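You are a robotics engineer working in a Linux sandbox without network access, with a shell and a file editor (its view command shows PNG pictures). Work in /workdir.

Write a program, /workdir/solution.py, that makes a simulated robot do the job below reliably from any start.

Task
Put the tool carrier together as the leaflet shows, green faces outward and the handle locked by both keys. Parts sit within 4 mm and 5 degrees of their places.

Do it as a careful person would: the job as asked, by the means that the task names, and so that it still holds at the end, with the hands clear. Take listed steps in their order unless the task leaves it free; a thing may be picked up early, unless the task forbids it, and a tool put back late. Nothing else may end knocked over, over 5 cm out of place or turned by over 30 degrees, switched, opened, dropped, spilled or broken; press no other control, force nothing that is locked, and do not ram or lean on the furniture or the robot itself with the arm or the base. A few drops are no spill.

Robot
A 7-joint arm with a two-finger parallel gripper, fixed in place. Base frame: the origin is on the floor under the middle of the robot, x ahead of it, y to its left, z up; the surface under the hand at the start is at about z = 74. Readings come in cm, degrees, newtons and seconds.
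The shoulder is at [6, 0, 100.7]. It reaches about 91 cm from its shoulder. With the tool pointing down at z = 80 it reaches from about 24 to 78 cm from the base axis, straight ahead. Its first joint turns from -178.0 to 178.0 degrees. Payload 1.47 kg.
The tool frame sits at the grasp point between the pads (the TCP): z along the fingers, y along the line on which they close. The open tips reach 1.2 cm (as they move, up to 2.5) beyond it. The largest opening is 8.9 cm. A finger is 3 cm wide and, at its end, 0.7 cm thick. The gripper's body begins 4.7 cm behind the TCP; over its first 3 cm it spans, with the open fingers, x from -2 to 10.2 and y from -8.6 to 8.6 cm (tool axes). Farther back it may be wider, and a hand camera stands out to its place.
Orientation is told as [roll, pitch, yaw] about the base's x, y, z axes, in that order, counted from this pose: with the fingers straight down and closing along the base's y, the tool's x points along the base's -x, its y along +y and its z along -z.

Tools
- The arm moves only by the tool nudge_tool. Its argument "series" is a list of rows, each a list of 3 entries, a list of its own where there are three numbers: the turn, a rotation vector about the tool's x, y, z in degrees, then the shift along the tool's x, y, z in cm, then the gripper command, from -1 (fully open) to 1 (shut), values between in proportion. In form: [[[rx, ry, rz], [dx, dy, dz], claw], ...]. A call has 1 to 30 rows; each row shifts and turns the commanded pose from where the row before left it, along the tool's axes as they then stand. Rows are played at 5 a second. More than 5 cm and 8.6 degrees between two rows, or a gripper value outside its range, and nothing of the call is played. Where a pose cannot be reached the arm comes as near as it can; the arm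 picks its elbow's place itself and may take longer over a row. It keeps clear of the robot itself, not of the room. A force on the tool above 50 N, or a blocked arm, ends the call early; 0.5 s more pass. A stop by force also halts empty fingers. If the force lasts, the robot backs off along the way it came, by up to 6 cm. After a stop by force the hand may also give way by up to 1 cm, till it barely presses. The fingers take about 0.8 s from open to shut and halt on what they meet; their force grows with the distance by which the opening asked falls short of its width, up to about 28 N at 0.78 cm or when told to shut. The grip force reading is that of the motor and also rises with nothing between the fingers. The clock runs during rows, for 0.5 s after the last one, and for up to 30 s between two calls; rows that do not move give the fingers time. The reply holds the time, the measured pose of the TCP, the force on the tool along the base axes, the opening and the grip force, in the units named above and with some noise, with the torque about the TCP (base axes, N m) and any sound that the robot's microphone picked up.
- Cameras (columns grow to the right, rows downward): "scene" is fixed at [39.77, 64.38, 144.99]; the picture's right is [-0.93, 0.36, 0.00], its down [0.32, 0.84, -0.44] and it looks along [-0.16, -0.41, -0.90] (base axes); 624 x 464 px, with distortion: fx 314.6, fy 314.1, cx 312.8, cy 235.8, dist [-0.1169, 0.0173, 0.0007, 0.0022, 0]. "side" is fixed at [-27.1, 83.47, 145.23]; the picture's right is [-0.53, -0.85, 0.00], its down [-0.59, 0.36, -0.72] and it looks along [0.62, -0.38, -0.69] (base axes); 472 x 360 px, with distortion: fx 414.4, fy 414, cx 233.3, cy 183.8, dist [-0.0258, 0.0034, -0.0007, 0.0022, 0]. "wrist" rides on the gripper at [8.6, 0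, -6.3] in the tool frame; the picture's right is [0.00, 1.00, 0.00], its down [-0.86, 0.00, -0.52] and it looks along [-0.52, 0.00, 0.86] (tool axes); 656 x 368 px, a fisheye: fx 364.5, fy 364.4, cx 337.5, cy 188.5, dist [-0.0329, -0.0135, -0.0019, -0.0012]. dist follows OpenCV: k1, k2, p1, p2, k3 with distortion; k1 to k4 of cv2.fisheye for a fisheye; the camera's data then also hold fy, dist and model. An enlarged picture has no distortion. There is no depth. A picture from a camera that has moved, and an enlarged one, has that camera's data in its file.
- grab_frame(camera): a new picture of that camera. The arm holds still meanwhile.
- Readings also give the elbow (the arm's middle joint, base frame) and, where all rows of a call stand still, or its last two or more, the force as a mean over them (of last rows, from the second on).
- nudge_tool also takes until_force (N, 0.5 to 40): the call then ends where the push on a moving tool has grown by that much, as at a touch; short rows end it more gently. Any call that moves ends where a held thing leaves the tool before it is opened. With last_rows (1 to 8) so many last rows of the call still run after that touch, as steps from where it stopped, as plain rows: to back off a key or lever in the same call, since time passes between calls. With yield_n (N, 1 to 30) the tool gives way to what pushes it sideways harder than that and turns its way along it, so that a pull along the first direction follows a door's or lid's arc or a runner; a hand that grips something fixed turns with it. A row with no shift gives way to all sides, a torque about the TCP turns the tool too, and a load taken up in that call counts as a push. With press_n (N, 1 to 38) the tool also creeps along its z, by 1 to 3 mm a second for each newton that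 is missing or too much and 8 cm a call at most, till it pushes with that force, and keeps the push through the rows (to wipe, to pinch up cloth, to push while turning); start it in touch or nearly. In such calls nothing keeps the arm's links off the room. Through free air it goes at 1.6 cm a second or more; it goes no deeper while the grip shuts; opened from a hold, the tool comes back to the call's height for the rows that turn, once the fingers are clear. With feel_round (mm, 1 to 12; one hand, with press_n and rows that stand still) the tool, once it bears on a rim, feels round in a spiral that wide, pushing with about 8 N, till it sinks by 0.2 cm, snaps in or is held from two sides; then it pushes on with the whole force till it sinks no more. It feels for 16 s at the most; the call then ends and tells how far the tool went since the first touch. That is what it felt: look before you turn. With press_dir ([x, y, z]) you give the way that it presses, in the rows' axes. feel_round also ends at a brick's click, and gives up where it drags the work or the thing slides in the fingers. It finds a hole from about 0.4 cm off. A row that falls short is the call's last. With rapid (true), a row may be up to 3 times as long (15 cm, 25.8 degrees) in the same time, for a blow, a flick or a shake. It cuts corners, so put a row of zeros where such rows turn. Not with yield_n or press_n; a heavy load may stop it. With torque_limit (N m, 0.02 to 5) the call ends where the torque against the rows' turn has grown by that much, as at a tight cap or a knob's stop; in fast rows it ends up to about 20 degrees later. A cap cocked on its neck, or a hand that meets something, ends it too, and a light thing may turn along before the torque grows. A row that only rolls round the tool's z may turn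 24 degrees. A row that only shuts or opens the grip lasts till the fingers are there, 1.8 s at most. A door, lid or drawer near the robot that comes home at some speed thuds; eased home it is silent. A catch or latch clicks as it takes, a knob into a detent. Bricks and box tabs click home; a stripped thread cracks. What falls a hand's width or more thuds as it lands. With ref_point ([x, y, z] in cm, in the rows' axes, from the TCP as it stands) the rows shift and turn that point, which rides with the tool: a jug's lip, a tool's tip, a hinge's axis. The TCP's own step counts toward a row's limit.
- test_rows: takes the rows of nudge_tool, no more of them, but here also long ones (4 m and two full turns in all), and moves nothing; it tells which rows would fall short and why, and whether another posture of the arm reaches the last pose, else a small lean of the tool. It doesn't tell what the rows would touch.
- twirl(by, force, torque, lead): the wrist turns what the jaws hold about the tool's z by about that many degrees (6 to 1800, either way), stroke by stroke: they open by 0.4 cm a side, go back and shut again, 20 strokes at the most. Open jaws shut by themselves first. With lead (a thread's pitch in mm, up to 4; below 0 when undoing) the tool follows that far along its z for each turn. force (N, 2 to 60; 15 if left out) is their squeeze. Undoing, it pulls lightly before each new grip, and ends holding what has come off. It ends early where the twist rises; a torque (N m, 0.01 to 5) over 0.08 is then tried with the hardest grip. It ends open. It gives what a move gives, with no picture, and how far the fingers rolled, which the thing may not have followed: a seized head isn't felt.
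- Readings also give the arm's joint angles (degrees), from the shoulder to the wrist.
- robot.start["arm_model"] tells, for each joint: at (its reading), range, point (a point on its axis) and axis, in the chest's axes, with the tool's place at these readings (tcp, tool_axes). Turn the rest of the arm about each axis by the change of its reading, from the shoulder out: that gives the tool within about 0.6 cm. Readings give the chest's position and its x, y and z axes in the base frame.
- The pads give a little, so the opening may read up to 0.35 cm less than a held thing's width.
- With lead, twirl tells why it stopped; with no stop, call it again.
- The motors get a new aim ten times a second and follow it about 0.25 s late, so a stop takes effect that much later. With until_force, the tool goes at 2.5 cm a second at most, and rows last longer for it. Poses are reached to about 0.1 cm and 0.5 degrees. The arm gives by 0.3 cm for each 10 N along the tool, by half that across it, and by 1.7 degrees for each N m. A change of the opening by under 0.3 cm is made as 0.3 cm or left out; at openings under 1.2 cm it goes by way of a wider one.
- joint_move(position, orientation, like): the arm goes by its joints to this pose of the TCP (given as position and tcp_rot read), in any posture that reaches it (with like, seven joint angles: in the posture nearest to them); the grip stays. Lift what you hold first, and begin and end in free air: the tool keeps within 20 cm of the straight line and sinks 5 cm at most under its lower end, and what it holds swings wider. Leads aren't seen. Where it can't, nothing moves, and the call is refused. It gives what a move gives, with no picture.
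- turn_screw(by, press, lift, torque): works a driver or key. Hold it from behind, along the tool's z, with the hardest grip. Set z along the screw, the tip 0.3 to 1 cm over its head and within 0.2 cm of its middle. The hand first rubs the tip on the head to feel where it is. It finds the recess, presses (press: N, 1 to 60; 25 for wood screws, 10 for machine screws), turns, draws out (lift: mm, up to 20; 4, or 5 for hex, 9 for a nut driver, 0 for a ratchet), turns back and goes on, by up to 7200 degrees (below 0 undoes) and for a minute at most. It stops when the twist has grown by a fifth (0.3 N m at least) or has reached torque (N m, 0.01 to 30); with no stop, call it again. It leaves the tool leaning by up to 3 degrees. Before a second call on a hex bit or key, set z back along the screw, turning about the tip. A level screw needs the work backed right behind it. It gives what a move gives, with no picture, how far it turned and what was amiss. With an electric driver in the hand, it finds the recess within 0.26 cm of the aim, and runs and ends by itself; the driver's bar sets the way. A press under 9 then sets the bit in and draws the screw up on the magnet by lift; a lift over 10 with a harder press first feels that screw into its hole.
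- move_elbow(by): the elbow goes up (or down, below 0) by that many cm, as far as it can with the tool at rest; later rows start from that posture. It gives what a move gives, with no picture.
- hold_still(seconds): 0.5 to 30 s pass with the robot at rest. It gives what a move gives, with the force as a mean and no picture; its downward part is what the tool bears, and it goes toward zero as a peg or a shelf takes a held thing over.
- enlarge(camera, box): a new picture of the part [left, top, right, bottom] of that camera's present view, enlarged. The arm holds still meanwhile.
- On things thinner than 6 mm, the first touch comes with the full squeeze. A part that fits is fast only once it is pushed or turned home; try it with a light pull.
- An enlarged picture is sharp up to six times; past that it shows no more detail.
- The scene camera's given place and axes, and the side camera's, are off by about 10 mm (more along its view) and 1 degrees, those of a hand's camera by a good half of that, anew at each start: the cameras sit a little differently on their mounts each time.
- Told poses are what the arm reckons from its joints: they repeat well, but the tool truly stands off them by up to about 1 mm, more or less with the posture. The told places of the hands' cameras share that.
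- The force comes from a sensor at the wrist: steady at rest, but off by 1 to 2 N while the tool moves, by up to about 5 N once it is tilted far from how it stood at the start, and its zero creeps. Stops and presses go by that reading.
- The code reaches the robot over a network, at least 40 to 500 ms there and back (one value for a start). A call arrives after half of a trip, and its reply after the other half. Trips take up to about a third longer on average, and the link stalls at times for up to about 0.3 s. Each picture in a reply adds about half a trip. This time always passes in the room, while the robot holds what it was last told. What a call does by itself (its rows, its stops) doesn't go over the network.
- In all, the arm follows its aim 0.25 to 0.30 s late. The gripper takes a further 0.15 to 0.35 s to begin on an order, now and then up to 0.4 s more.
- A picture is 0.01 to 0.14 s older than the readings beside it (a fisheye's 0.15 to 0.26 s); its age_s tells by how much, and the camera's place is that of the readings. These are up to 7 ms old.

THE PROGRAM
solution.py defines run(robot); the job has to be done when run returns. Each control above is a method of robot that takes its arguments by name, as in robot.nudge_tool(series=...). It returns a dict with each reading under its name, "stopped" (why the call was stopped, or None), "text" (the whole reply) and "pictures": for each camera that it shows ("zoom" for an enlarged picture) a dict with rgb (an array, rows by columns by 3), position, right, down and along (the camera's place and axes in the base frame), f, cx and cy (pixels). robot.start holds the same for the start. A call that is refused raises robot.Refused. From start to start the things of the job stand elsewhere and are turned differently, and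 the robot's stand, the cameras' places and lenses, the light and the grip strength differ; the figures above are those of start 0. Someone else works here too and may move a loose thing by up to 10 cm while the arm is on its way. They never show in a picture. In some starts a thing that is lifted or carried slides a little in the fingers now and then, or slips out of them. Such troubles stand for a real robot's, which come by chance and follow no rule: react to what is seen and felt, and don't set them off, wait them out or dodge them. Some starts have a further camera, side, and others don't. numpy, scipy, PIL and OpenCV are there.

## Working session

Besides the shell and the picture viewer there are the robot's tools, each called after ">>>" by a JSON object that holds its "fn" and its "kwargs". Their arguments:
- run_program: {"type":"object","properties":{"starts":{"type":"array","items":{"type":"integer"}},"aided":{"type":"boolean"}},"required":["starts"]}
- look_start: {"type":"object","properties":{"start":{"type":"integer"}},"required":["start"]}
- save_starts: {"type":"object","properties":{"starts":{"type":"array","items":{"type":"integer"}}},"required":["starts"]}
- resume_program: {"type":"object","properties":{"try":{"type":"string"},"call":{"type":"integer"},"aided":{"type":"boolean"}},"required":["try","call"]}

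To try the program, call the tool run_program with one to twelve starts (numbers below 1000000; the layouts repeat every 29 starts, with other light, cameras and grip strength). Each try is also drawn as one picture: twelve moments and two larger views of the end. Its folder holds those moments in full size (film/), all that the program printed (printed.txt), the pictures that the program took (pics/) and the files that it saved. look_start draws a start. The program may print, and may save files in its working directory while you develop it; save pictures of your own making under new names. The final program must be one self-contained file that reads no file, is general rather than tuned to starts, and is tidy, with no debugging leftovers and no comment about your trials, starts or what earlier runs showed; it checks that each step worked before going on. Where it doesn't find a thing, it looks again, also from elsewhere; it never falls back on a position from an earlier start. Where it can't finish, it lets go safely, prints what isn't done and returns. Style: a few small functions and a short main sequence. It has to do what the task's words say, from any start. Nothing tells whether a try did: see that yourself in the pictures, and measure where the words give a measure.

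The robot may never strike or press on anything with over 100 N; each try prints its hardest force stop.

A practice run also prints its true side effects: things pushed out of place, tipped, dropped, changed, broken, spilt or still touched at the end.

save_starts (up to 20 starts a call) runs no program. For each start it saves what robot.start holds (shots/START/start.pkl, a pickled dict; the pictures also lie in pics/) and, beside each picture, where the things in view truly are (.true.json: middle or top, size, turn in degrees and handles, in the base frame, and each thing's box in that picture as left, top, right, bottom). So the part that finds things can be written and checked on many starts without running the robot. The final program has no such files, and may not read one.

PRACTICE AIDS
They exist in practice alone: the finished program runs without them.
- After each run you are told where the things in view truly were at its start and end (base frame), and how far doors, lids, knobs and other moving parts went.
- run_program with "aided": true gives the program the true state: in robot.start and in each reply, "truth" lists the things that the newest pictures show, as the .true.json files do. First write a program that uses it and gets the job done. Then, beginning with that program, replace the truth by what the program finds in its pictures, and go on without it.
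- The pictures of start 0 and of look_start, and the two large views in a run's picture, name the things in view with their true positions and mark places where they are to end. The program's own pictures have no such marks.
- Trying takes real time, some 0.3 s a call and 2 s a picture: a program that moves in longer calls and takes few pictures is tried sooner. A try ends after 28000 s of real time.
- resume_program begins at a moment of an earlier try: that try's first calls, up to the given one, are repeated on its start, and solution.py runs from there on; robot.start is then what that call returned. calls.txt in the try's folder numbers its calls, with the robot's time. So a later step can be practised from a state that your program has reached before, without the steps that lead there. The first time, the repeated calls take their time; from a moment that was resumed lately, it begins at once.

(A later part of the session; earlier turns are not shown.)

```bash
cd /workdir; cat src/40_see.py
```

```text
# ---------------------------------------------------------------- seeing

ON_TABLE = np.array([1, 1, 0.02, 0.05, 0.05, 5.0])
HALF_VIEW = 29.0
CELL = 0.4
GRID = np.stack(np.meshgrid(np.arange(288) * CELL - 20, np.arange(400) * CELL - 60, indexing="ij"), -1)


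def ramp(x, low, high):
    return np.clip((x - low) / (high - low), 0, 1)


def sample(image, pixels):
    """The image's values at the pixels; 0 outside of it."""
    flat = pixels.reshape(-1, 2).astype(np.float32)
    grid = np.resize(flat, (len(flat) // 1024 + 1, 1024, 2))
    values = cv2.remap(image, grid, None, cv2.INTER_LINEAR).reshape(-1, *image.shape[2:])
    return values[:len(flat)].reshape(*pixels.shape[:-1], *image.shape[2:])


class View:
    """A wrist picture with the camera's pose."""

    def __init__(self, picture, opening, mount):
        self.rgb, self.focus = picture["rgb"], picture["f"]
        self.centre = np.array([picture["cx"], picture["cy"]])
        axes = Rotation.from_matrix(np.stack([picture[k] for k in ("right", "down", "along")], 1))
        self.told = shift(*picture["position"]) @ turn(*axes.as_rotvec(degrees=True))
        self.tool = self.told @ inv(CAMERA)
        self.opening = opening
        rays = (np.indices(self.rgb.shape[:2])[::-1].transpose(1, 2, 0) - self.centre) / self.focus
        self.framed = abs(unit(rays)[..., 1] * np.arctan(norm(rays, axis=2))) < np.radians(HALF_VIEW)
        self.smooth = cv2.GaussianBlur(np.sqrt(self.rgb.astype(np.float32)), (0, 0), 0.7)
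        self.set_mount(mount)
        self.colours = self.colour_maps()

    def set_mount(self, mount):
        self.pose = self.told @ mount
        self.clear = self.framed.astype(np.float32)
        self.blank(gripper(round(self.opening, 1)).pieces[:8], self.tool, 0.1)

    def blank(self, pieces, pose, margin):
        """Leaves out what these convex pieces cover."""
        for piece in pieces:
            grown = piece + margin * np.sign(piece - piece.mean(0))
            outline = np.clip(self.pixels(apply(pose, grown)), -5000, 5000).astype(np.int32)
            cv2.fillConvexPoly(self.clear, cv2.convexHull(outline), 0)

    def pixels(self, points):
        seen = apply(inv(self.pose), points)
        return seen[..., :2] / np.maximum(seen[..., 2:], 0.1) * self.focus + self.centre

    def colour_maps(self):
        """How much each pixel looks like wood, green paint, red wood, or any colour but grey."""
        r, g, b = np.log(self.smooth.transpose(2, 0, 1) ** 2 + 4)
        red, yellow = r - g, g - b
        grey = (np.hypot(red, yellow) < 0.25) & (self.clear > 0)
        if grey.mean() > 0.05:
            red, yellow = red - np.median(red[grey]), yellow - np.median(yellow[grey])
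        tint = ramp(np.hypot(red, yellow), 0.15, 0.33)
        hue = np.degrees(np.arctan2(yellow, red))
        wood = ramp(hue, 42, 52) * ramp(hue, 115, 100)
        green = ramp(hue % 360, 100, 115) * ramp(hue % 360, 230, 200)
        return np.dstack([wood, green, ramp(hue, 58, 48) * ramp(hue, 10, 25), np.ones_like(hue)]) * tint[..., None]

    def unhidden(self, points, parts):
        """Which points lie in the picture, behind neither a finger nor a part."""
        pixels = self.pixels(points)
        shown = (sample(self.clear, pixels) > 0.99) & (abs(pixels - 327.5).max(1) < 322)
        for part in parts:
            outline = self.pixels(apply(part.pose, part.shape.corners))
            near = shown & (pixels > outline.min(0)).all(1) & (pixels < outline.max(0)).all(1)
            if near.any():
                back = inv(part.pose)
                shown[near] = ~part.shape.hides(apply(back, points[near]), apply(back, self.pose[:3, 3]))
        return shown


class Trace:
    """The edges that a part should show in a view, and the contrast found across them."""

    def __init__(self, part, view, others, reach):
        index = np.arange(0, len(part.shape.edges), int(np.clip(norm(part.middle() - view.pose[:3, 3]) / 9, 1, 4)))
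        rows = part.shape.edges[index]
        sight = unit(apply(inv(part.pose), view.pose[:3, 3]) - rows[:, 0])
        facing = np.einsum("nkj,nj->nk", rows[:, 2:], sight)
        rim = facing.prod(1) < 0
        flatness = abs((rows[:, 2] * rows[:, 3]).sum(1))
        keep = (facing.max(1) > 0) & (rim | (flatness < 0.75)) & (norm(np.cross(rows[:, 1], sight), axis=1) > 0.25)
        keep[keep] = view.unhidden(apply(part.pose, rows[keep, 0]), [part] + [p for p in others if p is not part])
        rows, sight, self.rim, sharp = rows[keep], sight[keep], rim[keep], flatness[keep] < 0.5
        self.index, self.count = index[keep], len(rows)
        if not self.count:
            return
        out = unit(np.cross(rows[:, 1], sight))
        out *= np.sign((out * (rows[:, 2] + rows[:, 3])).sum(1, keepdims=True) + 1e-9)
        cut = abs(np.einsum("nkj,nj->nk", rows[:, 2:], out)).min(1) * part.shape.bevel * self.rim * sharp
        points = rows[:, 0] - cut[:, None] * out
        self.pixels = view.pixels(apply(part.pose, points))
        way = unit(view.pixels(apply(part.pose, points + 0.01 * rows[:, 1])) - self.pixels)
        self.across = across = way[:, ::-1] * [1, -1]
        self.part, self.view, self.points = part, view, apply(part.pose, points)
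        seen = apply(inv(view.pose), self.points)
        self.scale = view.focus / seen[:, 2]
        pull = np.c_[across, -(across * seen[:, :2]).sum(1) / seen[:, 2]] * self.scale[:, None]
        self.pull = pull @ view.pose[:3, :3].T
        self.reach = np.maximum(reach * self.scale, 2.5)
        self.offsets = np.arange(-np.ceil(self.reach.max()) - 2, np.ceil(self.reach.max()) + 2.1)
        strip = self.pixels[:, None] + across[:, None] * self.offsets[:, None]
        slope = np.gradient(sum(sample(view.smooth, strip + k * way[:, None]) for k in (-2, 0, 2)) / 3, axis=1)
        self.contrast = norm(slope - 0.55 * slope.mean(2, keepdims=True), axis=2)
        self.contrast *= abs(strip - 327.5).max(2) < 324

    def slopes(self, frame):
        """How many pixels each edge point moves as the part shifts and turns in this frame."""
        pull = self.pull @ frame[:3, :3]
        return np.c_[pull, np.radians(np.cross(apply(inv(frame), self.points), pull))]

    def support(self, frame, moves):
        """For each small move of the part, how much contrast its edges would lie on."""
        wide = ndimage.maximum_filter1d(self.contrast, 1 + 2 * int(np.median(self.reach) / 12 + 0.5), axis=1)
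        index = np.clip(np.rint(self.slopes(frame) @ moves.T - self.offsets[0]), 0, len(self.offsets) - 1).astype(int)
        return (0.5 + 0.5 * self.rim) @ np.take_along_axis(ramp(wide, 0.05, 0.4), index, 1)

    def nearest(self):
        """Distance in pixels to the likeliest edge in the picture, and its weight."""
        before, here, after = self.contrast[:, :-2], self.contrast[:, 1:-1], self.contrast[:, 2:]
        far = abs(self.offsets[1:-1]) / self.reach[:, None]
        score = np.minimum(here, 0.8) * np.exp(-1.4 * far ** 2) * ((here >= before) & (here > after) & (far <= 1))
        best = np.arange(self.count), score.argmax(1)
        bend = np.minimum(before[best] - 2 * here[best] + after[best], -1e-6)
        offset = self.offsets[1:-1][best[1]] + np.clip(0.5 * (before[best] - after[best]) / bend, -0.5, 0.5)
        return offset, ramp(here[best], 0.06, 0.3) * (score[best] > 0) * (0.4 + 0.6 * self.rim)

    def hits(self):
        """How well each point lies on an edge in the picture."""
        offset, weight = self.nearest()
        return weight * (abs(offset) < 0.8 + 0.05 * self.scale)


def traces(part, views, others, reach):
    return [t for t in (Trace(part, view, others, reach) for view in views) if t.count > 5]


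def displace(parts, frame, move):
    for part in parts:
        part.pose = frame @ twist(move) @ inv(frame) @ part.pose


def snap(parts, frame, spans, views, others):
    """Moves parts together to the best of a grid of poses; spans gives the range of each freedom of the frame."""
    moves = np.array(list(product(*[np.linspace(-s, s, 17) if s else [0] for s in spans])))
    reach = max(spans[:3]) + np.radians(max(spans[3:])) * parts[0].shape.size.max() / 2
    support = sum(t.support(frame, moves) for part in parts for t in traces(part, views, others, reach))
    displace(parts, frame, moves[np.argmax(support - 1e-6 * norm(moves, axis=1))])


def weights(trace, offset, weight):
    noise = 0.4 + 0.025 * trace.scale
    return weight / (1 + (offset / np.maximum(trace.reach / 4, noise)) ** 2) / noise ** 2 / 10


def settle(groups, views, others, reaches=(0.3, 0.18, 0.12)):
    """Fits poses to the edges nearby. A group holds parts that move as one, a frame, and the slack in that frame."""
    slack = np.concatenate([group[2] for group in groups])
    moved = np.zeros(len(slack))
    for reach in reaches:
        found = [(np.hstack([t.slopes(frame) * (part in parts) for parts, frame, _ in groups]), t, *t.nearest())
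                 for part in {p for group in groups for p in group[0]} for t in traces(part, views, others, reach)]
        move = np.zeros(len(slack))
        for _ in range(4):
            stiffness, force = np.diag(slack ** -2.0), -moved / slack ** 2
            for slopes, trace, offset, weight in found:
                weighted = slopes.T * weights(trace, offset - slopes @ move, weight)
                stiffness, force = stiffness + weighted @ slopes, force + weighted @ offset
            move = np.linalg.solve(stiffness, force)
        moved += move
        for (parts, frame, _), v in zip(groups, move.reshape(-1, 6)):
            displace(parts, frame, v)


def evidence(parts, views, others):
    """For each edge point in view: where it lies across its edge, how well it is borne out, and how much it counts."""
    return {(k, t.view, i): row for k, part in enumerate(parts) for t in traces(part, views, others, 0.2)
            for i, *row in zip(t.index, t.pixels, t.across, t.hits(), 0.4 + 0.6 * t.rim)}


def refit(parts, frame, slack, spans, views, others, drift=0.0):
    """Fits parts that move as one; a farther pose, sought about the drift, is taken only where it is clearly better."""
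    moved = [part.at(shift(z=drift) @ part.pose) for part in parts]
    scene = [part for part in others if part not in parts] + moved
    for share in (1, 0.3):
        snap(moved, frame, np.multiply(spans, share), views, scene)
    settle([(moved, frame, np.maximum(slack, np.divide(spans, 3)))], views, scene, (0.18, 0.12, 0.12))
    settle([(parts, frame, slack)], views, others)
    here, there = evidence(parts, views, others), evidence(moved, views, scene)
    alike = {p for p in here.keys() & there.keys() if abs((here[p][0] - there[p][0]) @ here[p][1]) < 2}
    (near, a), (far, b) = (np.sum([rows[p][2:] for p in rows.keys() - alike] + [[0, 8]], 0) for rows in (here, there))
    note("   refit", parts[0].name, near, a, far, b, untwist(inv(frame) @ moved[0].pose @ inv(parts[0].pose) @ frame))
    if far / b > near / a + 0.2:
        for part, copy in zip(parts, moved):
            part.pose = copy.pose
    return far / b > near / a + 0.2


def likeness(part, views, others):
    """From 0 to 1: how well the pictures show the part's edges and colours at its pose."""
    points, hues = apply(part.pose, part.shape.skin[:, 0]), []
    for view in views:
        shown = view.unhidden(points, [part] + [p for p in others if p is not part])
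        colours = sample(view.colours, view.pixels(points[shown]))
        hues += list(colours[np.arange(shown.sum()), part.shape.skin_colours[shown]])
    edges = traces(part, views, others, 0.2)
    share = sum(t.hits().sum() for t in edges) / (30 + sum((0.4 + 0.6 * t.rim).sum() for t in edges))
    return share * min(1.0, 1.5 * np.mean(hues + [0.0]))


@lru_cache(24)
def top_map(views, height):
    """Seen from above at this height: where all views show which colour, their lines, and how many see it."""
    points = np.dstack([GRID, np.full(GRID.shape[:2], TABLE + height)]).astype(np.float32)
    colours, lines, count = np.zeros((*GRID.shape[:2], 4), np.float32), 0, 0
    least = np.full((2, *GRID.shape[:2]), 2, np.float32)
    for view in views:
        pixels = view.pixels(points)
        shown = sample(view.clear, pixels) > 0.99
        here = sample(view.colours, pixels) * shown[..., None]
        along_x, along_y = np.gradient(sample(view.smooth, pixels), axis=(0, 1))
        doubled = -((along_x + 1j * along_y) ** 2).sum(2)
        lines = lines + shown * doubled / (abs(doubled) + 0.5)
        colours, count = colours + here, count + shown
        tint = np.where(shown, here[..., ANY], 2)
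        least = np.minimum(least, [tint, np.maximum(least[0], tint)])
    filled = np.where(count > 2, 0.6 * least[0] + 0.4 * least[1], np.where(count > 0, least[0], 0.5))
    return filled[..., None] * colours / np.maximum(colours[..., ANY:], 0.5), lines / np.maximum(count, 2), count


def stencils(shape, rest, views):
    """Pairs of a map from above and of weighted points that should lie on it where the shape is."""
    steps = np.arange(-36, 37) * CELL
    for height in (0.7, 5.5, 10.5):
        points = np.stack(np.meshgrid(steps, steps, [height], indexing="ij"), -1).reshape(-1, 3)
        cut = shape.distances(apply(inv(rest), points)).min(1) < 0
        if cut.sum() > 20:
            ring = abs(ndimage.distance_transform_edt(~cut.reshape(len(steps), -1)).ravel() * CELL - 1.1) < 0.5
            colours = top_map(views, height)[0]
            tinted = np.minimum(colours[..., sorted(set(shape.colours))].sum(2), colours[..., ANY])
            yield tinted, points, 0.2 * (cut / cut.sum() - ring / ring.sum())
    points, ways = apply(rest, shape.edges[::4, 0]), shape.edges[::4, 1] @ rest[:3, :3].T
    heights = points[:, 2].round(1)
    weights = (abs(ways[:, 2]) < 0.1) * np.where(heights > 0.1, 1, 0.5)
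    for height in sorted(set(heights), key=lambda h: -weights[heights == h].sum())[:4]:
        yield (top_map(views, height)[1], points,
               weights * (heights == height) / weights.sum() * (ways[:, 0] - 1j * ways[:, 1]) ** 2)


def likely_poses(shape, rest, views, allowed):
    """The poses on the table at which the shape matches the maps from above, the best first."""
    yaws = np.arange(0, 360 if shape in LOPSIDED else 180, 3)
    size = GRID.shape[:2]
    sheets = [(fft.fft2(image.astype(np.complex64)), points[weights != 0], weights[weights != 0])
              for image, points, weights in stencils(shape, rest, views)]
    scores = []
    for yaw in yaws:
        total = 0
        for spectrum, points, weights in sheets:
            kernel = np.zeros(size, np.complex64)
            phase = np.exp(-2j * np.radians(yaw)) if np.iscomplexobj(weights) else 1
            np.add.at(kernel, tuple(np.rint(-apply(turn(z=yaw), points)[:, :2] / CELL).astype(int).T), weights * phase)
            total = total + spectrum * fft.fft2(kernel)
        scores.append(fft.ifft2(total).real * allowed)
    scores = np.array(scores)
    peaks = np.argwhere((scores == ndimage.maximum_filter(scores, 5, mode="wrap")) & (scores > 0.4 * scores.max()))
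    peaks = sorted(peaks, key=lambda p: -scores[tuple(p)])[:200]
    return [shift(*GRID[i, j], TABLE) @ turn(z=yaws[k]) @ rest for k, i, j in peaks]


def facing_views(part, views, count=5):
    """The views that show most of the part, nearest their middle."""
    points = part.cloud()[::10]
    return sorted(views, key=lambda v: norm(v.pixels(part.middle()) - v.centre) / v.focus
                  - 2 * v.unhidden(points, []).mean())[:count]


def detect(shape, count, views, known, allowed, rest=np.eye(4)):
    """Up to count parts of this shape that the views show, apart from the known ones."""
    rated, sure = [], []
    for pose in likely_poses(shape, rest, views, allowed):
        part = Part(NAMES[shape], shape, pose)
        if len(sure) == count or len(rated) > 10 * count or any(overlap(part, other, 0.15) for other in known + sure):
            continue
        near = facing_views(part, views)
        snap([part], pose @ inv(rest), [0.8, 0.8, 0, 0, 0, 50 / shape.size[0]], near, known + sure)
        settle([([part], pose @ inv(rest), ON_TABLE)], near, known + sure)
        rated.append((likeness(part, near, known + sure), part))
        if rated[-1][0] > 0.72 and not any(overlap(part, other) for other in known + sure):
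            sure.append(part)
    found = []
    for score, part in sorted(rated, key=lambda r: -r[0]):
        if score > 0.55 and len(found) < count and not any(overlap(part, other) for other in known + found):
            found.append(part)
    note("detect", NAMES[shape], [round(r[0], 2) for r in rated])
    return found


def overlap(a, b, share=0.03):
    inside = b.shape.distances(apply(inv(b.pose), a.cloud())).min(1) < -0.05
    return inside.mean() > share or norm(a.middle() - b.middle()) < 1.5


def matched_rays(views):
    """Pairs of views, and of directions in their cameras, that show the same spot."""
    sift, spots, pairs = cv2.SIFT_create(1500, contrastThreshold=0.02), [], []
    for view in views:
        mask = cv2.erode(view.clear.astype(np.uint8), np.ones((41, 41), np.uint8))
        points, marks = sift.detectAndCompute(cv2.cvtColor(view.rgb, cv2.COLOR_RGB2GRAY), mask)
        pixels = np.reshape([p.pt for p in points], (-1, 2)) - 0.25
        spots.append((unit(np.c_[(pixels - view.centre) / view.focus, np.ones(len(pixels))]), marks))
    for (i, (a, marks_a)), (j, (b, marks_b)) in combinations(enumerate(spots), 2):
        if len(a) > 2 and len(b) > 2 and 5 < norm(views[i].pose[:3, 3] - views[j].pose[:3, 3]) < 55:
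            pairs += [(i, j, a[m.queryIdx], b[m.trainIdx]) for m, second in cv2.BFMatcher().knnMatch(marks_a, marks_b, 2)
                      if m.distance < 0.7 * second.distance]
    return [np.array(column) for column in zip(*pairs)]


def triangulate(views, mount, i, j, a, b):
    """The spots where matched rays meet, and by what angle they miss each other."""
    poses = np.array([view.told @ mount for view in views])
    a, b = np.einsum("nij,nj->ni", poses[i, :3, :3], a), np.einsum("nij,nj->ni", poses[j, :3, :3], b)
    base, normal = poses[j, :3, 3] - poses[i, :3, 3], np.cross(a, b)
    depth = (np.cross(base, b) * normal).sum(1) / (normal ** 2).sum(1)
    miss = (base * normal).sum(1) / np.hypot(norm(np.cross(base, a), axis=1), norm(np.cross(base, b), axis=1))
    return poses[i, :3, 3] + depth[:, None] * a, np.degrees(miss)


def mount_from_spots(views):
    """How the camera sits on the hand, from spots seen twice; also those spots."""
    rays, mount = matched_rays(views), np.zeros(6)
    for scale in (1.0, 0.3, 0.08):
        def misses(v):
            return np.r_[triangulate(views, twist(v), *rays)[1], 0.05 * v]
        mount = least_squares(misses, mount, loss="cauchy", f_scale=scale).x
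    spots, miss = triangulate(views, twist(mount), *rays)
    return twist(mount), spots[abs(miss) < 0.12]


def mount_from_edges(views, parts, mount):
    """Refines the camera's seat together with the poses of the parts on the table."""
    for reach in (0.3, 0.2, 0.15, 0.12):
        size = 6 + 6 * len(parts)
        stiffness, force = np.diag(np.r_[[4.0] * 6, np.tile(ON_TABLE ** -2.0 * [1, 1, 100, 100, 100, 1], len(parts))]), np.zeros(size)
        for k, part in enumerate(parts):
            index = np.r_[:6, 6 + 6 * k:12 + 6 * k]
            for trace in traces(part, views, parts, reach):
                offset, weight = trace.nearest()
                slopes = np.c_[-trace.slopes(trace.view.pose), trace.slopes(part.pose)]
                weighted = slopes.T * weights(trace, offset, weight)
                stiffness[np.ix_(index, index)] += weighted @ slopes
                force[index] += weighted @ offset
        moves = np.linalg.solve(stiffness, force).reshape(-1, 6)
        mount = mount @ twist(moves[0])
        for view in views:
            view.set_mount(mount)
        for part, move in zip(parts, moves[1:]):
            part.pose = part.pose @ twist(move)
    return mount


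def surroundings(views, parts, spots):
    """Points on the things that are not of the kit, and how far each cell lies inside the bare table."""
    seen, tinted = 0, 0
    for view in views:
        for part in parts:
            view.blank(part.shape.pieces, part.pose, 0.4)
        pixels = view.pixels(np.dstack([GRID, np.full(GRID.shape[:2], TABLE)]))
        shown = sample(view.clear, pixels) > 0.99
        seen, tinted = seen + shown, tinted + shown * sample(view.colours[..., ANY], pixels)
    top_map.cache_clear()
    colours, _, count = top_map(views, 1.4)
    low = ndimage.binary_opening((colours[..., ANY] > 0.6) & (count > 1), np.ones((2, 2)))
    low = GRID[low & ~ndimage.binary_erosion(low, iterations=2) & (norm(GRID - SHOULDER[:2], axis=2) < 85)]
    low = thinned(np.c_[low, np.full(len(low), TABLE + 2.0)], 0.8)
    spots = thinned(spots[(spots[:, 2] > TABLE + 3) & (spots[:, 2] < TABLE + 32)], 0.7)
    spots = spots[cKDTree(clouds(parts)).query(spots)[0] > 2]
    spots = spots[cKDTree(spots).query(spots, 3)[0][:, 2] < 6]
    spread = np.array([(x, y, z) for x, y in ((2, 0), (-2, 0), (0, 2), (0, -2)) for z in range(2, -30, -2)])
    tall = (spots[:, None] + spread).reshape(-1, 3)
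    tall = thinned(tall[tall[:, 2] > TABLE], 2.0)
    bare = (tinted < 0.4 * seen) & (distance_map(tall) > 4) | (distance_map(clouds(parts)) < 1.5)
    bare = ndimage.binary_closing(bare, np.ones((3, 3)))
    return np.vstack([low, tall]), ndimage.distance_transform_edt(bare & (norm(GRID - SHOULDER[:2], axis=2) > 24)) * CELL


def thinned(points, spacing):
    return points[np.unique(np.floor(points / spacing), axis=0, return_index=True)[1]]


def confirmed(part, views, others):
    """Fits a part's pose on its level, and tells whether the views show it there."""
    near = facing_views(part, views)
    settle([([part], shift(*part.middle()), ON_TABLE)], near, others)
    note("  confirm", part.name, likeness(part, near, others))
    return likeness(part, near, others) > 0.5


def stand_contents(stand):
    return [Part(NAMES[shape], shape, stand.pose @ seat) for shape, seat in IN_STAND]


def find_kit(views, parts):
    """Adds to the known parts those of the kit that the views show."""
    radius = norm(GRID - SHOULDER[:2], axis=2)
    allowed = (top_map(views, 0.7)[2] > 1) & (radius > 24) & (radius < 88)
    for shape, count in KIT.items():
        count -= sum(part.shape is shape for part in parts)
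        if count and shape is STAND:
            for full in detect(FULL_STAND, 1, views, parts, allowed):
                parts += [Part("stand", STAND, full.pose)] + stand_contents(full)
        elif count and shape in (DIVIDER, KEY):
            seats = [p for stand in parts if stand.shape is STAND for p in stand_contents(stand) if p.shape is shape]
            parts += [p for p in seats if not any(gap(p.pose, q.pose)[0] < 1 for q in parts if q.shape is shape)
                      and confirmed(p, views, parts)][:count]
        elif count:
            parts += detect(shape, count, views, parts, allowed)
    return parts
```

```bash
cd /workdir; cat src/60_work.py
```

```text
# ---------------------------------------------------------------- handling

TOUR = ([(bearing, 69, 0, 31) for bearing in range(100, -60, -22)] + [(b, 46, -90, 14) for b in (-35, 0, 35, 70)]
        + [(b, 50, 90, 14) for b in (75, 45, 15, -15)])
PADS = np.array([0, 0, 1.5])
AS_TAKEN = np.array([0.08, 0.05, 0.03, 0.1, 0.25, 0.1])
IN_SLOT = np.array([0.1, 0.1, 0.03, 1.0, 0.3, 0.5])
PLAY = {END: [0.3, 0.3, 0.02, 0.2, 0.05, 2], SLAT: [0.2, 0.2, 0.02, 0.1, 0.1, 1], SIDE: [0.2, 0.2, 0.1, 0.4, 0.4, 1],
        DIVIDER: [0.1, 0.1, 0.1, 0.4, 0.4, 1], HOLDER: [0.1, 0.2, 0.1, 0.4, 0.4, 1], BAR: [0.3, 0.1, 0.05, 0.4, 0.2, 0.5],
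        KEY: [0.1, 0.1, 0.2, 1, 1, 2]}
AS_ONE = np.array([0.3, 0.3, 0.05, 0.05, 0.05, 0.6])


class Bench:
    """The arm, and what is known of the things on the table."""

    def __init__(self, robot):
        self.arm = Arm(robot)
        self.mount = np.eye(4)
        self.parts, self.built = [], []
        self.clutter, self.bare, self.site = np.zeros((0, 3)), None, None
        self.held = self.grip = self.in_hand = self.taken_from = None

    def loose(self, name=None):
        return [p for p in self.parts if p not in self.built and name in (None, p.name)]

    def points(self, without=None):
        return clouds([p for p in self.parts if p not in (self.held, without)], self.clutter)

    def moved(self, stopped=None):
        """Lets the held part follow the hand; a slip or a stop is a trouble."""
        part = self.held
        if part and self.arm.opening < GRIPS[part.shape][0] - 0.6:
            self.held = None
            self.parts.remove(part)
            raise Trouble(f"the {part.name} slipped out of the fingers")
        if part:
            part.pose = self.arm.pose @ self.in_hand
        if stopped:
            raise Trouble(stopped)

    def travel(self, goal, width=None):
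        legs = route(self.arm.pose, goal, self.arm.opening, self.points(), self.held)
        poses = [pose for leg in legs for pose in leg + [leg[-1]] * 2]
        self.moved(self.arm.play(poses, width, rest=0))
        if gap(self.arm.pose, goal)[0] > 2:
            raise Trouble("the arm did not get there")

    def view(self, width=380):
        view = View(self.arm.picture(width), self.arm.opening, self.mount)
        keep_view(self, view)  # dev
        return view

    def view_of(self, spot, roll, pitch, height):
        self.travel(within_reach(aimed(spot, roll, pitch, height)))
        self.arm.raise_elbow()
        return self.view(460)


def take_stock(bench, stagger):
    """Tours the table with the wrist camera and finds the kit; the stagger shifts the viewpoints."""
    bench.moved(bench.arm.go(within_reach(shift(z=113 - bench.arm.pose[2, 3]) @ bench.arm.pose)))
    views = tuple(bench.view_of(around(bearing + stagger, radius, TABLE)[:3, 3], roll, pitch, 47)
                  for bearing, radius, roll, pitch in TOUR)
    keep_tour(bench, views)  # dev
    mount, spots = mount_from_spots(views)
    for view in views:
        view.set_mount(mount)
    if len(bench.built) < 3 and not all(confirmed(part, views, bench.parts) for part in bench.built):
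        bench.built = []
    bench.parts = find_kit(views, [p for p in bench.parts if p in bench.built or p.shape is STAND
                                   or confirmed(p, views, bench.parts)])
    bench.mount = mount_from_edges(views, bench.parts, mount)
    bench.clutter, bench.bare = surroundings(views, bench.parts, spots)
    note("mount", untwist(bench.mount), len(bench.parts))
    for shape, count in KIT.items():
        if sum(part.shape is shape for part in bench.parts) < count:
            raise Trouble(f"a {NAMES[shape]} was not found")
    if bench.built:
        inspect(bench)


def sight(bench, part):
    """Measures a part from where the hand is; tells whether it is there."""
    views = [bench.view()]
    before = part.pose  # dev
    if part.shape in (DIVIDER, KEY) and abs(part.pose[2, 3] - TABLE - 0.5) < 0.3:
        stand = [p for p in bench.loose() if p.shape in (STAND, DIVIDER, KEY) and gap(p.pose, part.pose)[0] < 12]
        settle([(stand, part.pose, AS_ONE), ([part], part.pose, IN_SLOT)], views, bench.parts)
    else:
        settle([([part], part.pose, ON_TABLE)], views, bench.parts)
    note("  sight", part.name, likeness(part, views, bench.parts), untwist(inv(before) @ part.pose))
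    snapshot(bench, "sight")
    return likeness(part, views, bench.parts) > 0.45


def grasp(bench, part, grip, width):
    """Closes the fingers, which turn and centre the part between them."""
    arm = bench.arm
    arm.jaws(0)
    note("  grip", arm.opening, arm.force)
    if abs(arm.opening - GRIPS[part.shape][0] + 0.1) > 0.35:
        arm.jaws(width)
        raise Trouble(f"the {part.name} is not in the fingers")
    bench.held, bench.grip, bench.taken_from = part, grip, part.pose
    bench.in_hand = twist(untwist(inv(arm.pose) @ part.pose @ grip) * [1, 0, 1, 0, 1, 0]) @ inv(grip)


def pick(bench, part, place, tips=None):
    """Takes a part so that it can go to this place; gives the turn of the place that suits the grip."""
    arm = bench.arm
    cost, grip, width, lean, flip = best_grip(part, place, bench.points(part), tips)
    note("pick", part.name, cost, grip[:3, 3], np.degrees(np.arcsin(grip[2, 0])), width, lean, polar(part.pose @ grip))
    depth = part.shape.corners[:, 2].max() - (tips or GRIPS[part.shape][1])
    bench.travel(within_reach(shift(z=depth + 5) @ leaned(part.pose @ grip, lean)), width)
    if not sight(bench, part):
        raise Trouble(f"the {part.name} is not where it was")
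    tool = leaned(part.pose @ grip, lean)
    bench.moved(arm.go(shift(z=depth + 0.5) @ tool, 1.5))
    bench.moved(arm.go(tool, 0.5, until_force=6))
    grasp(bench, part, grip, width)
    bench.moved(arm.go(within_reach(shift(z=2.5) @ arm.pose), 0.7))
    return flip


def measure(bench, drag=0.0):
    """Measures how the held part sits in the fingers, and where the carrier stands as seen from here."""
    part, views = bench.held, [bench.view()]
    carrier = [p for p in bench.built if p is not part]
    before, ref = bench.in_hand, carrier[0].pose if carrier else np.eye(4)  # dev
    pads = shift(*apply(bench.arm.pose, PADS)) @ turn(z=heading(part.pose[:, 0]))
    slack = AS_TAKEN * [1, 1, 1, 1, 3 if part.shape is BAR else 1, 1]
    refit([part], pads, slack, [0.7, 0, 0.7, 0, 8, 0], views, bench.parts, drift=-0.5)
    if carrier:
        refit(carrier, carrier_frame(bench), AS_ONE, [drag + 0.8, 0.8, 0, 0, 0, 2.5], views, bench.parts)
    bench.in_hand = inv(bench.arm.pose) @ part.pose
    note("  measure", likeness(part, views, bench.parts), untwist(inv(pads) @ part.pose @ inv(bench.arm.pose @ before) @ pads), "carrier", untwist(inv(bench.site) @ carrier[0].pose @ inv(ref) @ bench.site) if carrier else "")
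    snapshot(bench, "measure")


def bring(bench, pose, step=3.5, **guard):
    """Moves the held part to a pose."""
    bench.moved(bench.arm.go(pose @ inv(bench.in_hand), step, **guard))


def wriggle(bench, pose, sway):
    """Sways the held part from side to side while easing it down."""
    moves = [pose[:3, :3] @ [sway * np.sin(6 * np.pi * t), sway * np.sin(4 * np.pi * t), -0.35 * t]
             for t in np.arange(1, 25) / 24]
    bench.arm.play([shift(*move) @ bench.arm.pose for move in moves], until_force=9)
    bench.moved()
    note("  wriggle", untwist(inv(pose) @ bench.held.pose), bench.arm.force)


def lower(bench, pose, step=0.15, sways=(0.12, 0.22)):
    """Lowers the held part to a pose, wriggling it where it catches; tells whether it got there."""
    for sway in (*sways, None):
        bench.arm.go(pose @ inv(bench.in_hand), step, until_force=3)
        bench.moved()
        short = bench.held.pose[2, 3] - pose[2, 3]
        note("  lower", untwist(inv(pose) @ bench.held.pose), bench.arm.force)
        if short < 0.3 or sway is None:
            return short < 0.45
        wriggle(bench, pose, sway)


def let_go(bench, rise):
    arm, part = bench.arm, bench.held
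    arm.jaws(GRIPS[part.shape][0] + 0.6)
    bench.held = None
    bench.moved(arm.go(shift(z=2) @ arm.pose, 0.7, rest=0))
    bench.moved(arm.go(within_reach(shift(z=rise) @ arm.pose), 1.5))


def set_down(bench, place):
    """Stands the held part on the table, or in the stand."""
    slot = 1.5 * (bench.held.shape in (DIVIDER, KEY))
    bench.travel(shift(z=2.5 + slot) @ place @ inv(bench.in_hand))
    measure(bench)
    bring(bench, shift(z=1.0 + slot) @ place, 0.8)
    bring(bench, shift(z=0.4 + slot) @ place)
    if not lower(bench, shift(z=-0.1) @ place, sways=(0.12, 0.22) if slot else ()):
        raise Trouble(f"the {bench.held.name} did not come down")
    bench.held.pose = place
    let_go(bench, 3)


def withdraw(bench):
    """Draws the held part out of the carrier, or the empty hand away from things."""
    arm, part = bench.arm, bench.held
    if part and part.shape is BAR and abs(part.pose[2, 3] - seat(bench, len(bench.built))[2, 3]) < 1:
        back = np.sign(bench.grip[0, 3]) * part.pose[:3, 0]
        out = SLIDE - (part.middle() - carrier_frame(bench)[:3, 3]) @ back
        bench.moved(arm.go(shift(*np.clip(out, 0, SLIDE) * back) @ arm.pose, 0.5))
    bench.moved(arm.go(within_reach(shift(z=4.5) @ arm.pose), 0.5))


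def free_hand(bench):
    """Puts a held part back where it came from, or else down where it is, and takes the hand away."""
    with suppress(Trouble):
        withdraw(bench)
        if bench.held:
            set_down(bench, bench.taken_from)
    with suppress(Trouble):
        if bench.held:
            bench.arm.go(shift(z=TABLE - bench.held.cloud()[:, 2].min() - 1) @ bench.arm.pose, 0.4, until_force=3)
            let_go(bench, 5)


def inspect(bench):
    """Measures each part of the carrier from two sides, and checks the latest one."""
    spot = carrier_frame(bench)[:3, 3] + [0, 0, 5]
    views = [bench.view_of(spot, roll, pitch, 31) for roll, pitch in ((-35, 10), (35, 28))]
    before = [p.pose for p in bench.built]  # dev
    latest = bench.built[-1]
    refit(bench.built, carrier_frame(bench), AS_ONE, [2.4, 1.6, 0, 0, 0, 6], views, bench.parts)
    if latest.shape is not END:
        refit([latest], shift(*latest.middle()) @ turn(z=heading(latest.pose[:, 0])), np.array(PLAY[latest.shape]),
              [0, 0.8, 0.8, 0, 4, 0], views, bench.parts, drift=0.6)
    settle([([p], p.pose, PLAY[p.shape]) for p in bench.built], views, bench.parts)
    note_inspect(bench, views, before)  # dev
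    snapshot(bench, "inspect")
    if likeness(latest, views, bench.parts) < 0.4 or not seated(bench, len(bench.built) - 1):
        bench.built.pop()
        raise Trouble(f"the {latest.name} does not sit in its place")


# ---------------------------------------------------------------- the steps

def spanning(a, b, height):
    """The level frame midway between two points whose x axis runs from the first to the second."""
    return shift(*(a + b)[:2] / 2, height) @ turn(z=heading(b - a))


def carrier_frame(bench):
    if len(bench.built) < 2:
        return bench.built[0].pose @ inv(STEPS[0][1]) if bench.built else bench.site
    first, second = bench.built[:2]
    return spanning(first.point(), second.point(), first.pose[2, 3])


def seat(bench, step):
    """Where a step's part belongs, going by the parts that are to hold it."""
    (name, place), built = STEPS[step], bench.built
    x, y, z = place[:3, 3]
    height = carrier_frame(bench)[2, 3] + z if built else TABLE
    if name == "side":
        return spanning(built[0].point(-y, 0, 3.2), built[1].point(y, 0, 3.2), height) @ (SAME if y < 0 else REVERSED)
    if name == "divider":
        return spanning(built[5].point(x, 0, 6.4), built[6].point(-x, 0, 6.4), height)
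    if name == "bit holder":
        return spanning(built[7].point(z=3.5), built[8].point(z=3.5), height)
    if name == "handle bar":
        return spanning(built[0].point(z=12.8), built[1].point(z=12.8), height)
    if name == "key":
        bar = built[10]
        sign = np.sign(bar.pose[:3, 0] @ carrier_frame(bench)[:3, 0])
        return shift(*bar.point(sign * x, 0, 2.2)[:2], height) @ turn(z=heading(bar.pose[:, 0]) + 90)
    return carrier_frame(bench) @ place


def seated(bench, step):
    """Whether a step's part is down in its seat; ends and slats may still need a shift sideways."""
    part = bench.built[step]
    off = untwist(inv(seat(bench, step)) @ part.pose)[:3]
    tilt = np.degrees(np.arccos(min(1, part.pose[2, 2])))
    return abs(off[2]) < 0.3 and norm(off[:2]) < (1.0 if part.shape in (END, SLAT) else 0.35) and tilt < 4.5


def easiest(bench, step, tips=None):
    return min(bench.loose(STEPS[step][0]), key=lambda p: best_grip(p, seat(bench, step), bench.points(p), tips)[0])


def clear_site(bench):
    """Moves aside the parts that lie where the carrier is to stand."""
    for part in in_the_way(carrier_frame(bench), bench.loose()):
        place = choose_parking(part, carrier_frame(bench), bench.parts, bench.clutter, bench.bare)
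        set_down(bench, place @ pick(bench, part, place))


def stand_end(bench, step):
    """Stands an end at the site, the second one a little wide to let the slats in."""
    part = bench.loose("end")[0]
    if step == 0:
        part, bench.site = choose_site(bench.parts, bench.clutter, bench.bare)
    clear_site(bench)
    place = seat(bench, step) @ shift(y=-ROOM * step)
    pick(bench, part, place)
    set_down(bench, place)
    bench.built.append(part)


def push_slats(bench):
    """Pushes the outer slats in until the sides have room beside them."""
    arm = bench.arm
    for _ in range(4):
        frame = carrier_frame(bench)
        edges = [apply(inv(frame), slat.cloud())[:, 1] for slat in bench.built[2:5]]
        note("push_slats", np.min(edges), np.max(edges))
        sides = [side for side in (-1, 1) if np.max(side * np.array(edges)) > 4.68]
        if not sides:
            return
        for side in sides:
            options = [frame @ shift(0, 6.6 * side, 2.1 + tip_depth(0)) @ flip @ DOWN @ shift(x)
                       for flip in (SAME, REVERSED) for x in (0, -1, -2, -3)]
            tool = min(options, key=lambda T: strain(T, 0, bench.points(), 1.0)
                       + strain(shift(*-1.4 * side * frame[:3, 1]) @ T, 0, clouds(bench.built[:2]), 1.0))
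            bench.travel(shift(z=8) @ tool, 0)
            bench.moved(arm.go(tool, 0.5, until_force=5))
            arm.go(shift(*-1.33 * side * frame[:3, 1]) @ tool, 0.15, until_force=5)
            bench.moved(arm.play(line(arm.pose, tool, 0.7) + line(tool, shift(z=8) @ tool)))
        inspect(bench)
    raise Trouble("the slats do not lie close together")


def true_end(bench, room, tolerance):
    """Shifts the second end until it stands square with the first and at the right distance."""
    arm, (first, second) = bench.arm, bench.built[:2]
    for _ in range(4):
        place = first.pose @ inv(STEPS[0][1]) @ STEPS[1][1] @ shift(y=-room)
        off = untwist(inv(place) @ second.pose)
        note("true_end", off)
        if abs(off[0]) < 1.5 * tolerance and abs(off[1]) + 0.08 * abs(off[5]) < tolerance:
            return
        _, grip, width, _, _ = best_grip(second, place, bench.points(second))
        bench.travel(shift(z=5) @ second.pose @ grip, width)
        bench.moved(arm.go(shift(z=1) @ second.pose @ grip, 1.5))
        bench.moved(arm.go(second.pose @ grip, 0.5))
        grasp(bench, second, grip, width)
        bench.held = None
        arm.go(shift(z=0.15) @ place @ inv(bench.in_hand), 0.1)
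        arm.go(shift(z=-0.05) @ place @ inv(bench.in_hand), 0.15, until_force=3)
        bench.held, second.pose = second, place
        let_go(bench, 3)
        inspect(bench)
    raise Trouble("the ends do not stand square")


# Per part: the heights above its seat at which it is measured on the way down, the last just clear of what guides it.
STAGES = {"slat": (16.0, 2.2), "side": (9.0, 3.5), "divider": (6.0, 4.15), "bit holder": (3.0, 1.4), "key": (6.5, 3.6)}


def held_seat(bench, step, flip):
    """The seat for the held part. A slat levels itself as it lands, so it keeps any tilt and the hand its lean."""
    place = seat(bench, step) @ flip
    if bench.held.shape is SLAT:
        tool = place @ bench.grip
        return shift(*apply(place @ inv(bench.in_hand), PADS) - apply(tool, PADS)) @ tool @ bench.in_hand
    return place


def insert(bench, step, flip, aside, above):
    """Brings the held part down towards its seat, looking twice on the way; tells whether it went in."""
    high, low = STAGES[bench.held.name]
    bench.travel(shift(z=high) @ aside @ held_seat(bench, step, flip) @ inv(bench.in_hand))
    measure(bench)
    place = aside @ held_seat(bench, step, flip)
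    planned, now = (hand_room(place @ grip, bench.arm.opening, bench.points()) for grip in (bench.grip, inv(bench.in_hand)))
    if now < min(0.0, planned - 0.3):
        raise Trouble(f"the {bench.held.name} has slid too far in the fingers")
    bring(bench, shift(z=high - 0.5) @ place)
    if not lower(bench, shift(z=low + 0.8) @ place, 0.5, sways=()):
        return False
    measure(bench)
    place = aside @ held_seat(bench, step, flip)
    bring(bench, shift(z=low + 0.4) @ place)
    bring(bench, shift(z=low) @ place)
    return lower(bench, shift(z=above or -0.06) @ place, 0.15 if low > 2 else 0.08)


def drop_in(bench, step):
    """Lowers a slat, side, divider, bit holder or key into its seat; an outer slat comes down wide and is moved in."""
    name, place = STEPS[step]
    outward = np.sign(place[1, 3]) if name == "slat" else 0
    tips, above = (0.75, 0.8) if outward else (None, 0.0)
    part = easiest(bench, step, tips)
    flip = pick(bench, part, shift(z=above) @ seat(bench, step), tips)
    for _ in range(3):
        if insert(bench, step, flip, shift(*0.45 * outward * carrier_frame(bench)[:3, 1]), above):
            break
        withdraw(bench)
    else:
        raise Trouble(f"the {name} did not go in")
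    if outward:
        bring(bench, shift(z=above) @ held_seat(bench, step, flip), 0.1)
    part.pose = seat(bench, step) @ flip
    bench.built.append(part)
    let_go(bench, 12 if name != "key" else 2)


# How far short of its place the bar is when its thick part enters each end, and where it is halted for a look.
MOUTHS = (22.0, 3.4)
BAR_STOPS = (21.4, 19.5, 15.0, 10.0, 4.6, 2.8, 1.8, 0.9, 0.0)
# Offsets of the bar, sideways and upwards, that are tried in turn where it catches.
BAR_OFFSETS = ((0, 0.05), (0, -0.04), (0.06, 0.05), (-0.06, 0.05), (0, 0.14), (0, -0.12), (0.06, -0.03), (-0.06, -0.03),
               (0.12, 0.05), (-0.12, 0.05), (0, 0.24), (0, -0.2))


def slide_bar(bench, back, length, aside, step, zero):
    """Shifts the held bar aside and slides it on by this length; gives the force that then pushes it back."""
    arm = bench.arm
    aim = shift(*aside - 0.12 * back * np.sign(length)) @ arm.aim
    goal = shift(*-back * (length + (aim - arm.pose)[:3, 3] @ back)) @ aim
    arm.play([aim] + line(aim, goal, step), rest=3, until_force=5)
    bench.moved()
    note("  slide", length, aside, "force", (arm.force - zero) @ back, arm.force - zero, bench.arm.reply["torque"])
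    return (arm.force - zero) @ back


def thread_bar(bench, step):
    """Slides the bar through both ends, held by its tail; where it catches, it is drawn back and tried a little aside."""
    arm, bar = bench.arm, easiest(bench, step)
    flip = pick(bench, bar, seat(bench, step))
    tail = np.sign(bench.grip[0, 3])
    bench.travel(seat(bench, step) @ flip @ shift(tail * SLIDE) @ inv(bench.in_hand))
    zero, caught, catches, length = None, False, 0, 0
    for _ in range(50):
        measure(bench, abs(length))
        home = seat(bench, step) @ flip
        back, short = tail * home[:3, 0], tail * (inv(home) @ bar.pose)[0, 3]
        if abs(short) < 0.12:
            break
        caught = caught and any(abs(short - mouth - 0.2) < 0.6 for mouth in MOUTHS)
        catches += caught
        stop = next((stop for stop in BAR_STOPS if stop < short - 0.3 + 0.4 * caught), 0.0)
        note("  bar", short, stop, caught, catches)
        if short > MOUTHS[1] - 0.4:
            short = min(short + 1.1 * caught, 23.1)
            offset = BAR_OFFSETS[catches % len(BAR_OFFSETS)]
            lined_up = home @ shift(tail * short, *offset)
            bring(bench, lined_up, 0.4, rest=3)
            zero = arm.force if zero is None else zero
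            aside = np.clip(apply(lined_up, np.array([-12 * tail, 0, 0])) - bar.point(-12 * tail), -0.1, 0.1)
            aside *= any(short > mouth > stop for mouth in MOUTHS)
        else:
            aside = np.clip(0.05 * (arm.force - zero), -0.2, 0.2)
        length = short - stop
        caught = slide_bar(bench, back, length, aside - back * (aside @ back), 0.12 if length < 2.5 else 0.3, zero) > 0.9
    else:
        raise Trouble("the handle bar catches in a hole")
    arm.jaws(GRIPS[BAR][0] + 0.8)
    bench.held = None
    bench.built.append(bar)
    bench.moved(arm.go(arm.pose @ shift(z=-5), 1.0))


def do_step(bench, step):
    """Does one step of the leaflet and checks it."""
    name = STEPS[step][0]
    if step == 2:
        true_end(bench, ROOM, 0.2)
    if step == 5:
        push_slats(bench)
        true_end(bench, 0.0, 0.13)
    if 1 < step < 7:
        clear_site(bench)
    {"end": stand_end, "handle bar": thread_bar}.get(name, drop_in)(bench, step)
    inspect(bench)


PATIENCE = 12


def assemble(bench):
    """Goes through the leaflet; after a trouble it frees the hand, takes stock anew and carries on."""
    for attempt in range(PATIENCE):
        try:
            take_stock(bench, (7 * attempt + 11) % 22 - 11)
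            while len(bench.built) < len(STEPS):
                save(bench)  # dev
                do_step(bench, len(bench.built))
            return
        except Trouble as trouble:
            print(f"Step {len(bench.built) + 1}: {trouble}.")
            troubled(bench, trouble)  # dev
            free_hand(bench)


def run(robot):
    bench = Bench(robot)
    assemble(bench)
    missing = [name for name, _ in STEPS[len(bench.built):]]
    print("Not done: " + ", ".join(missing) if missing else "The tool carrier is together and its handle is locked.")
```

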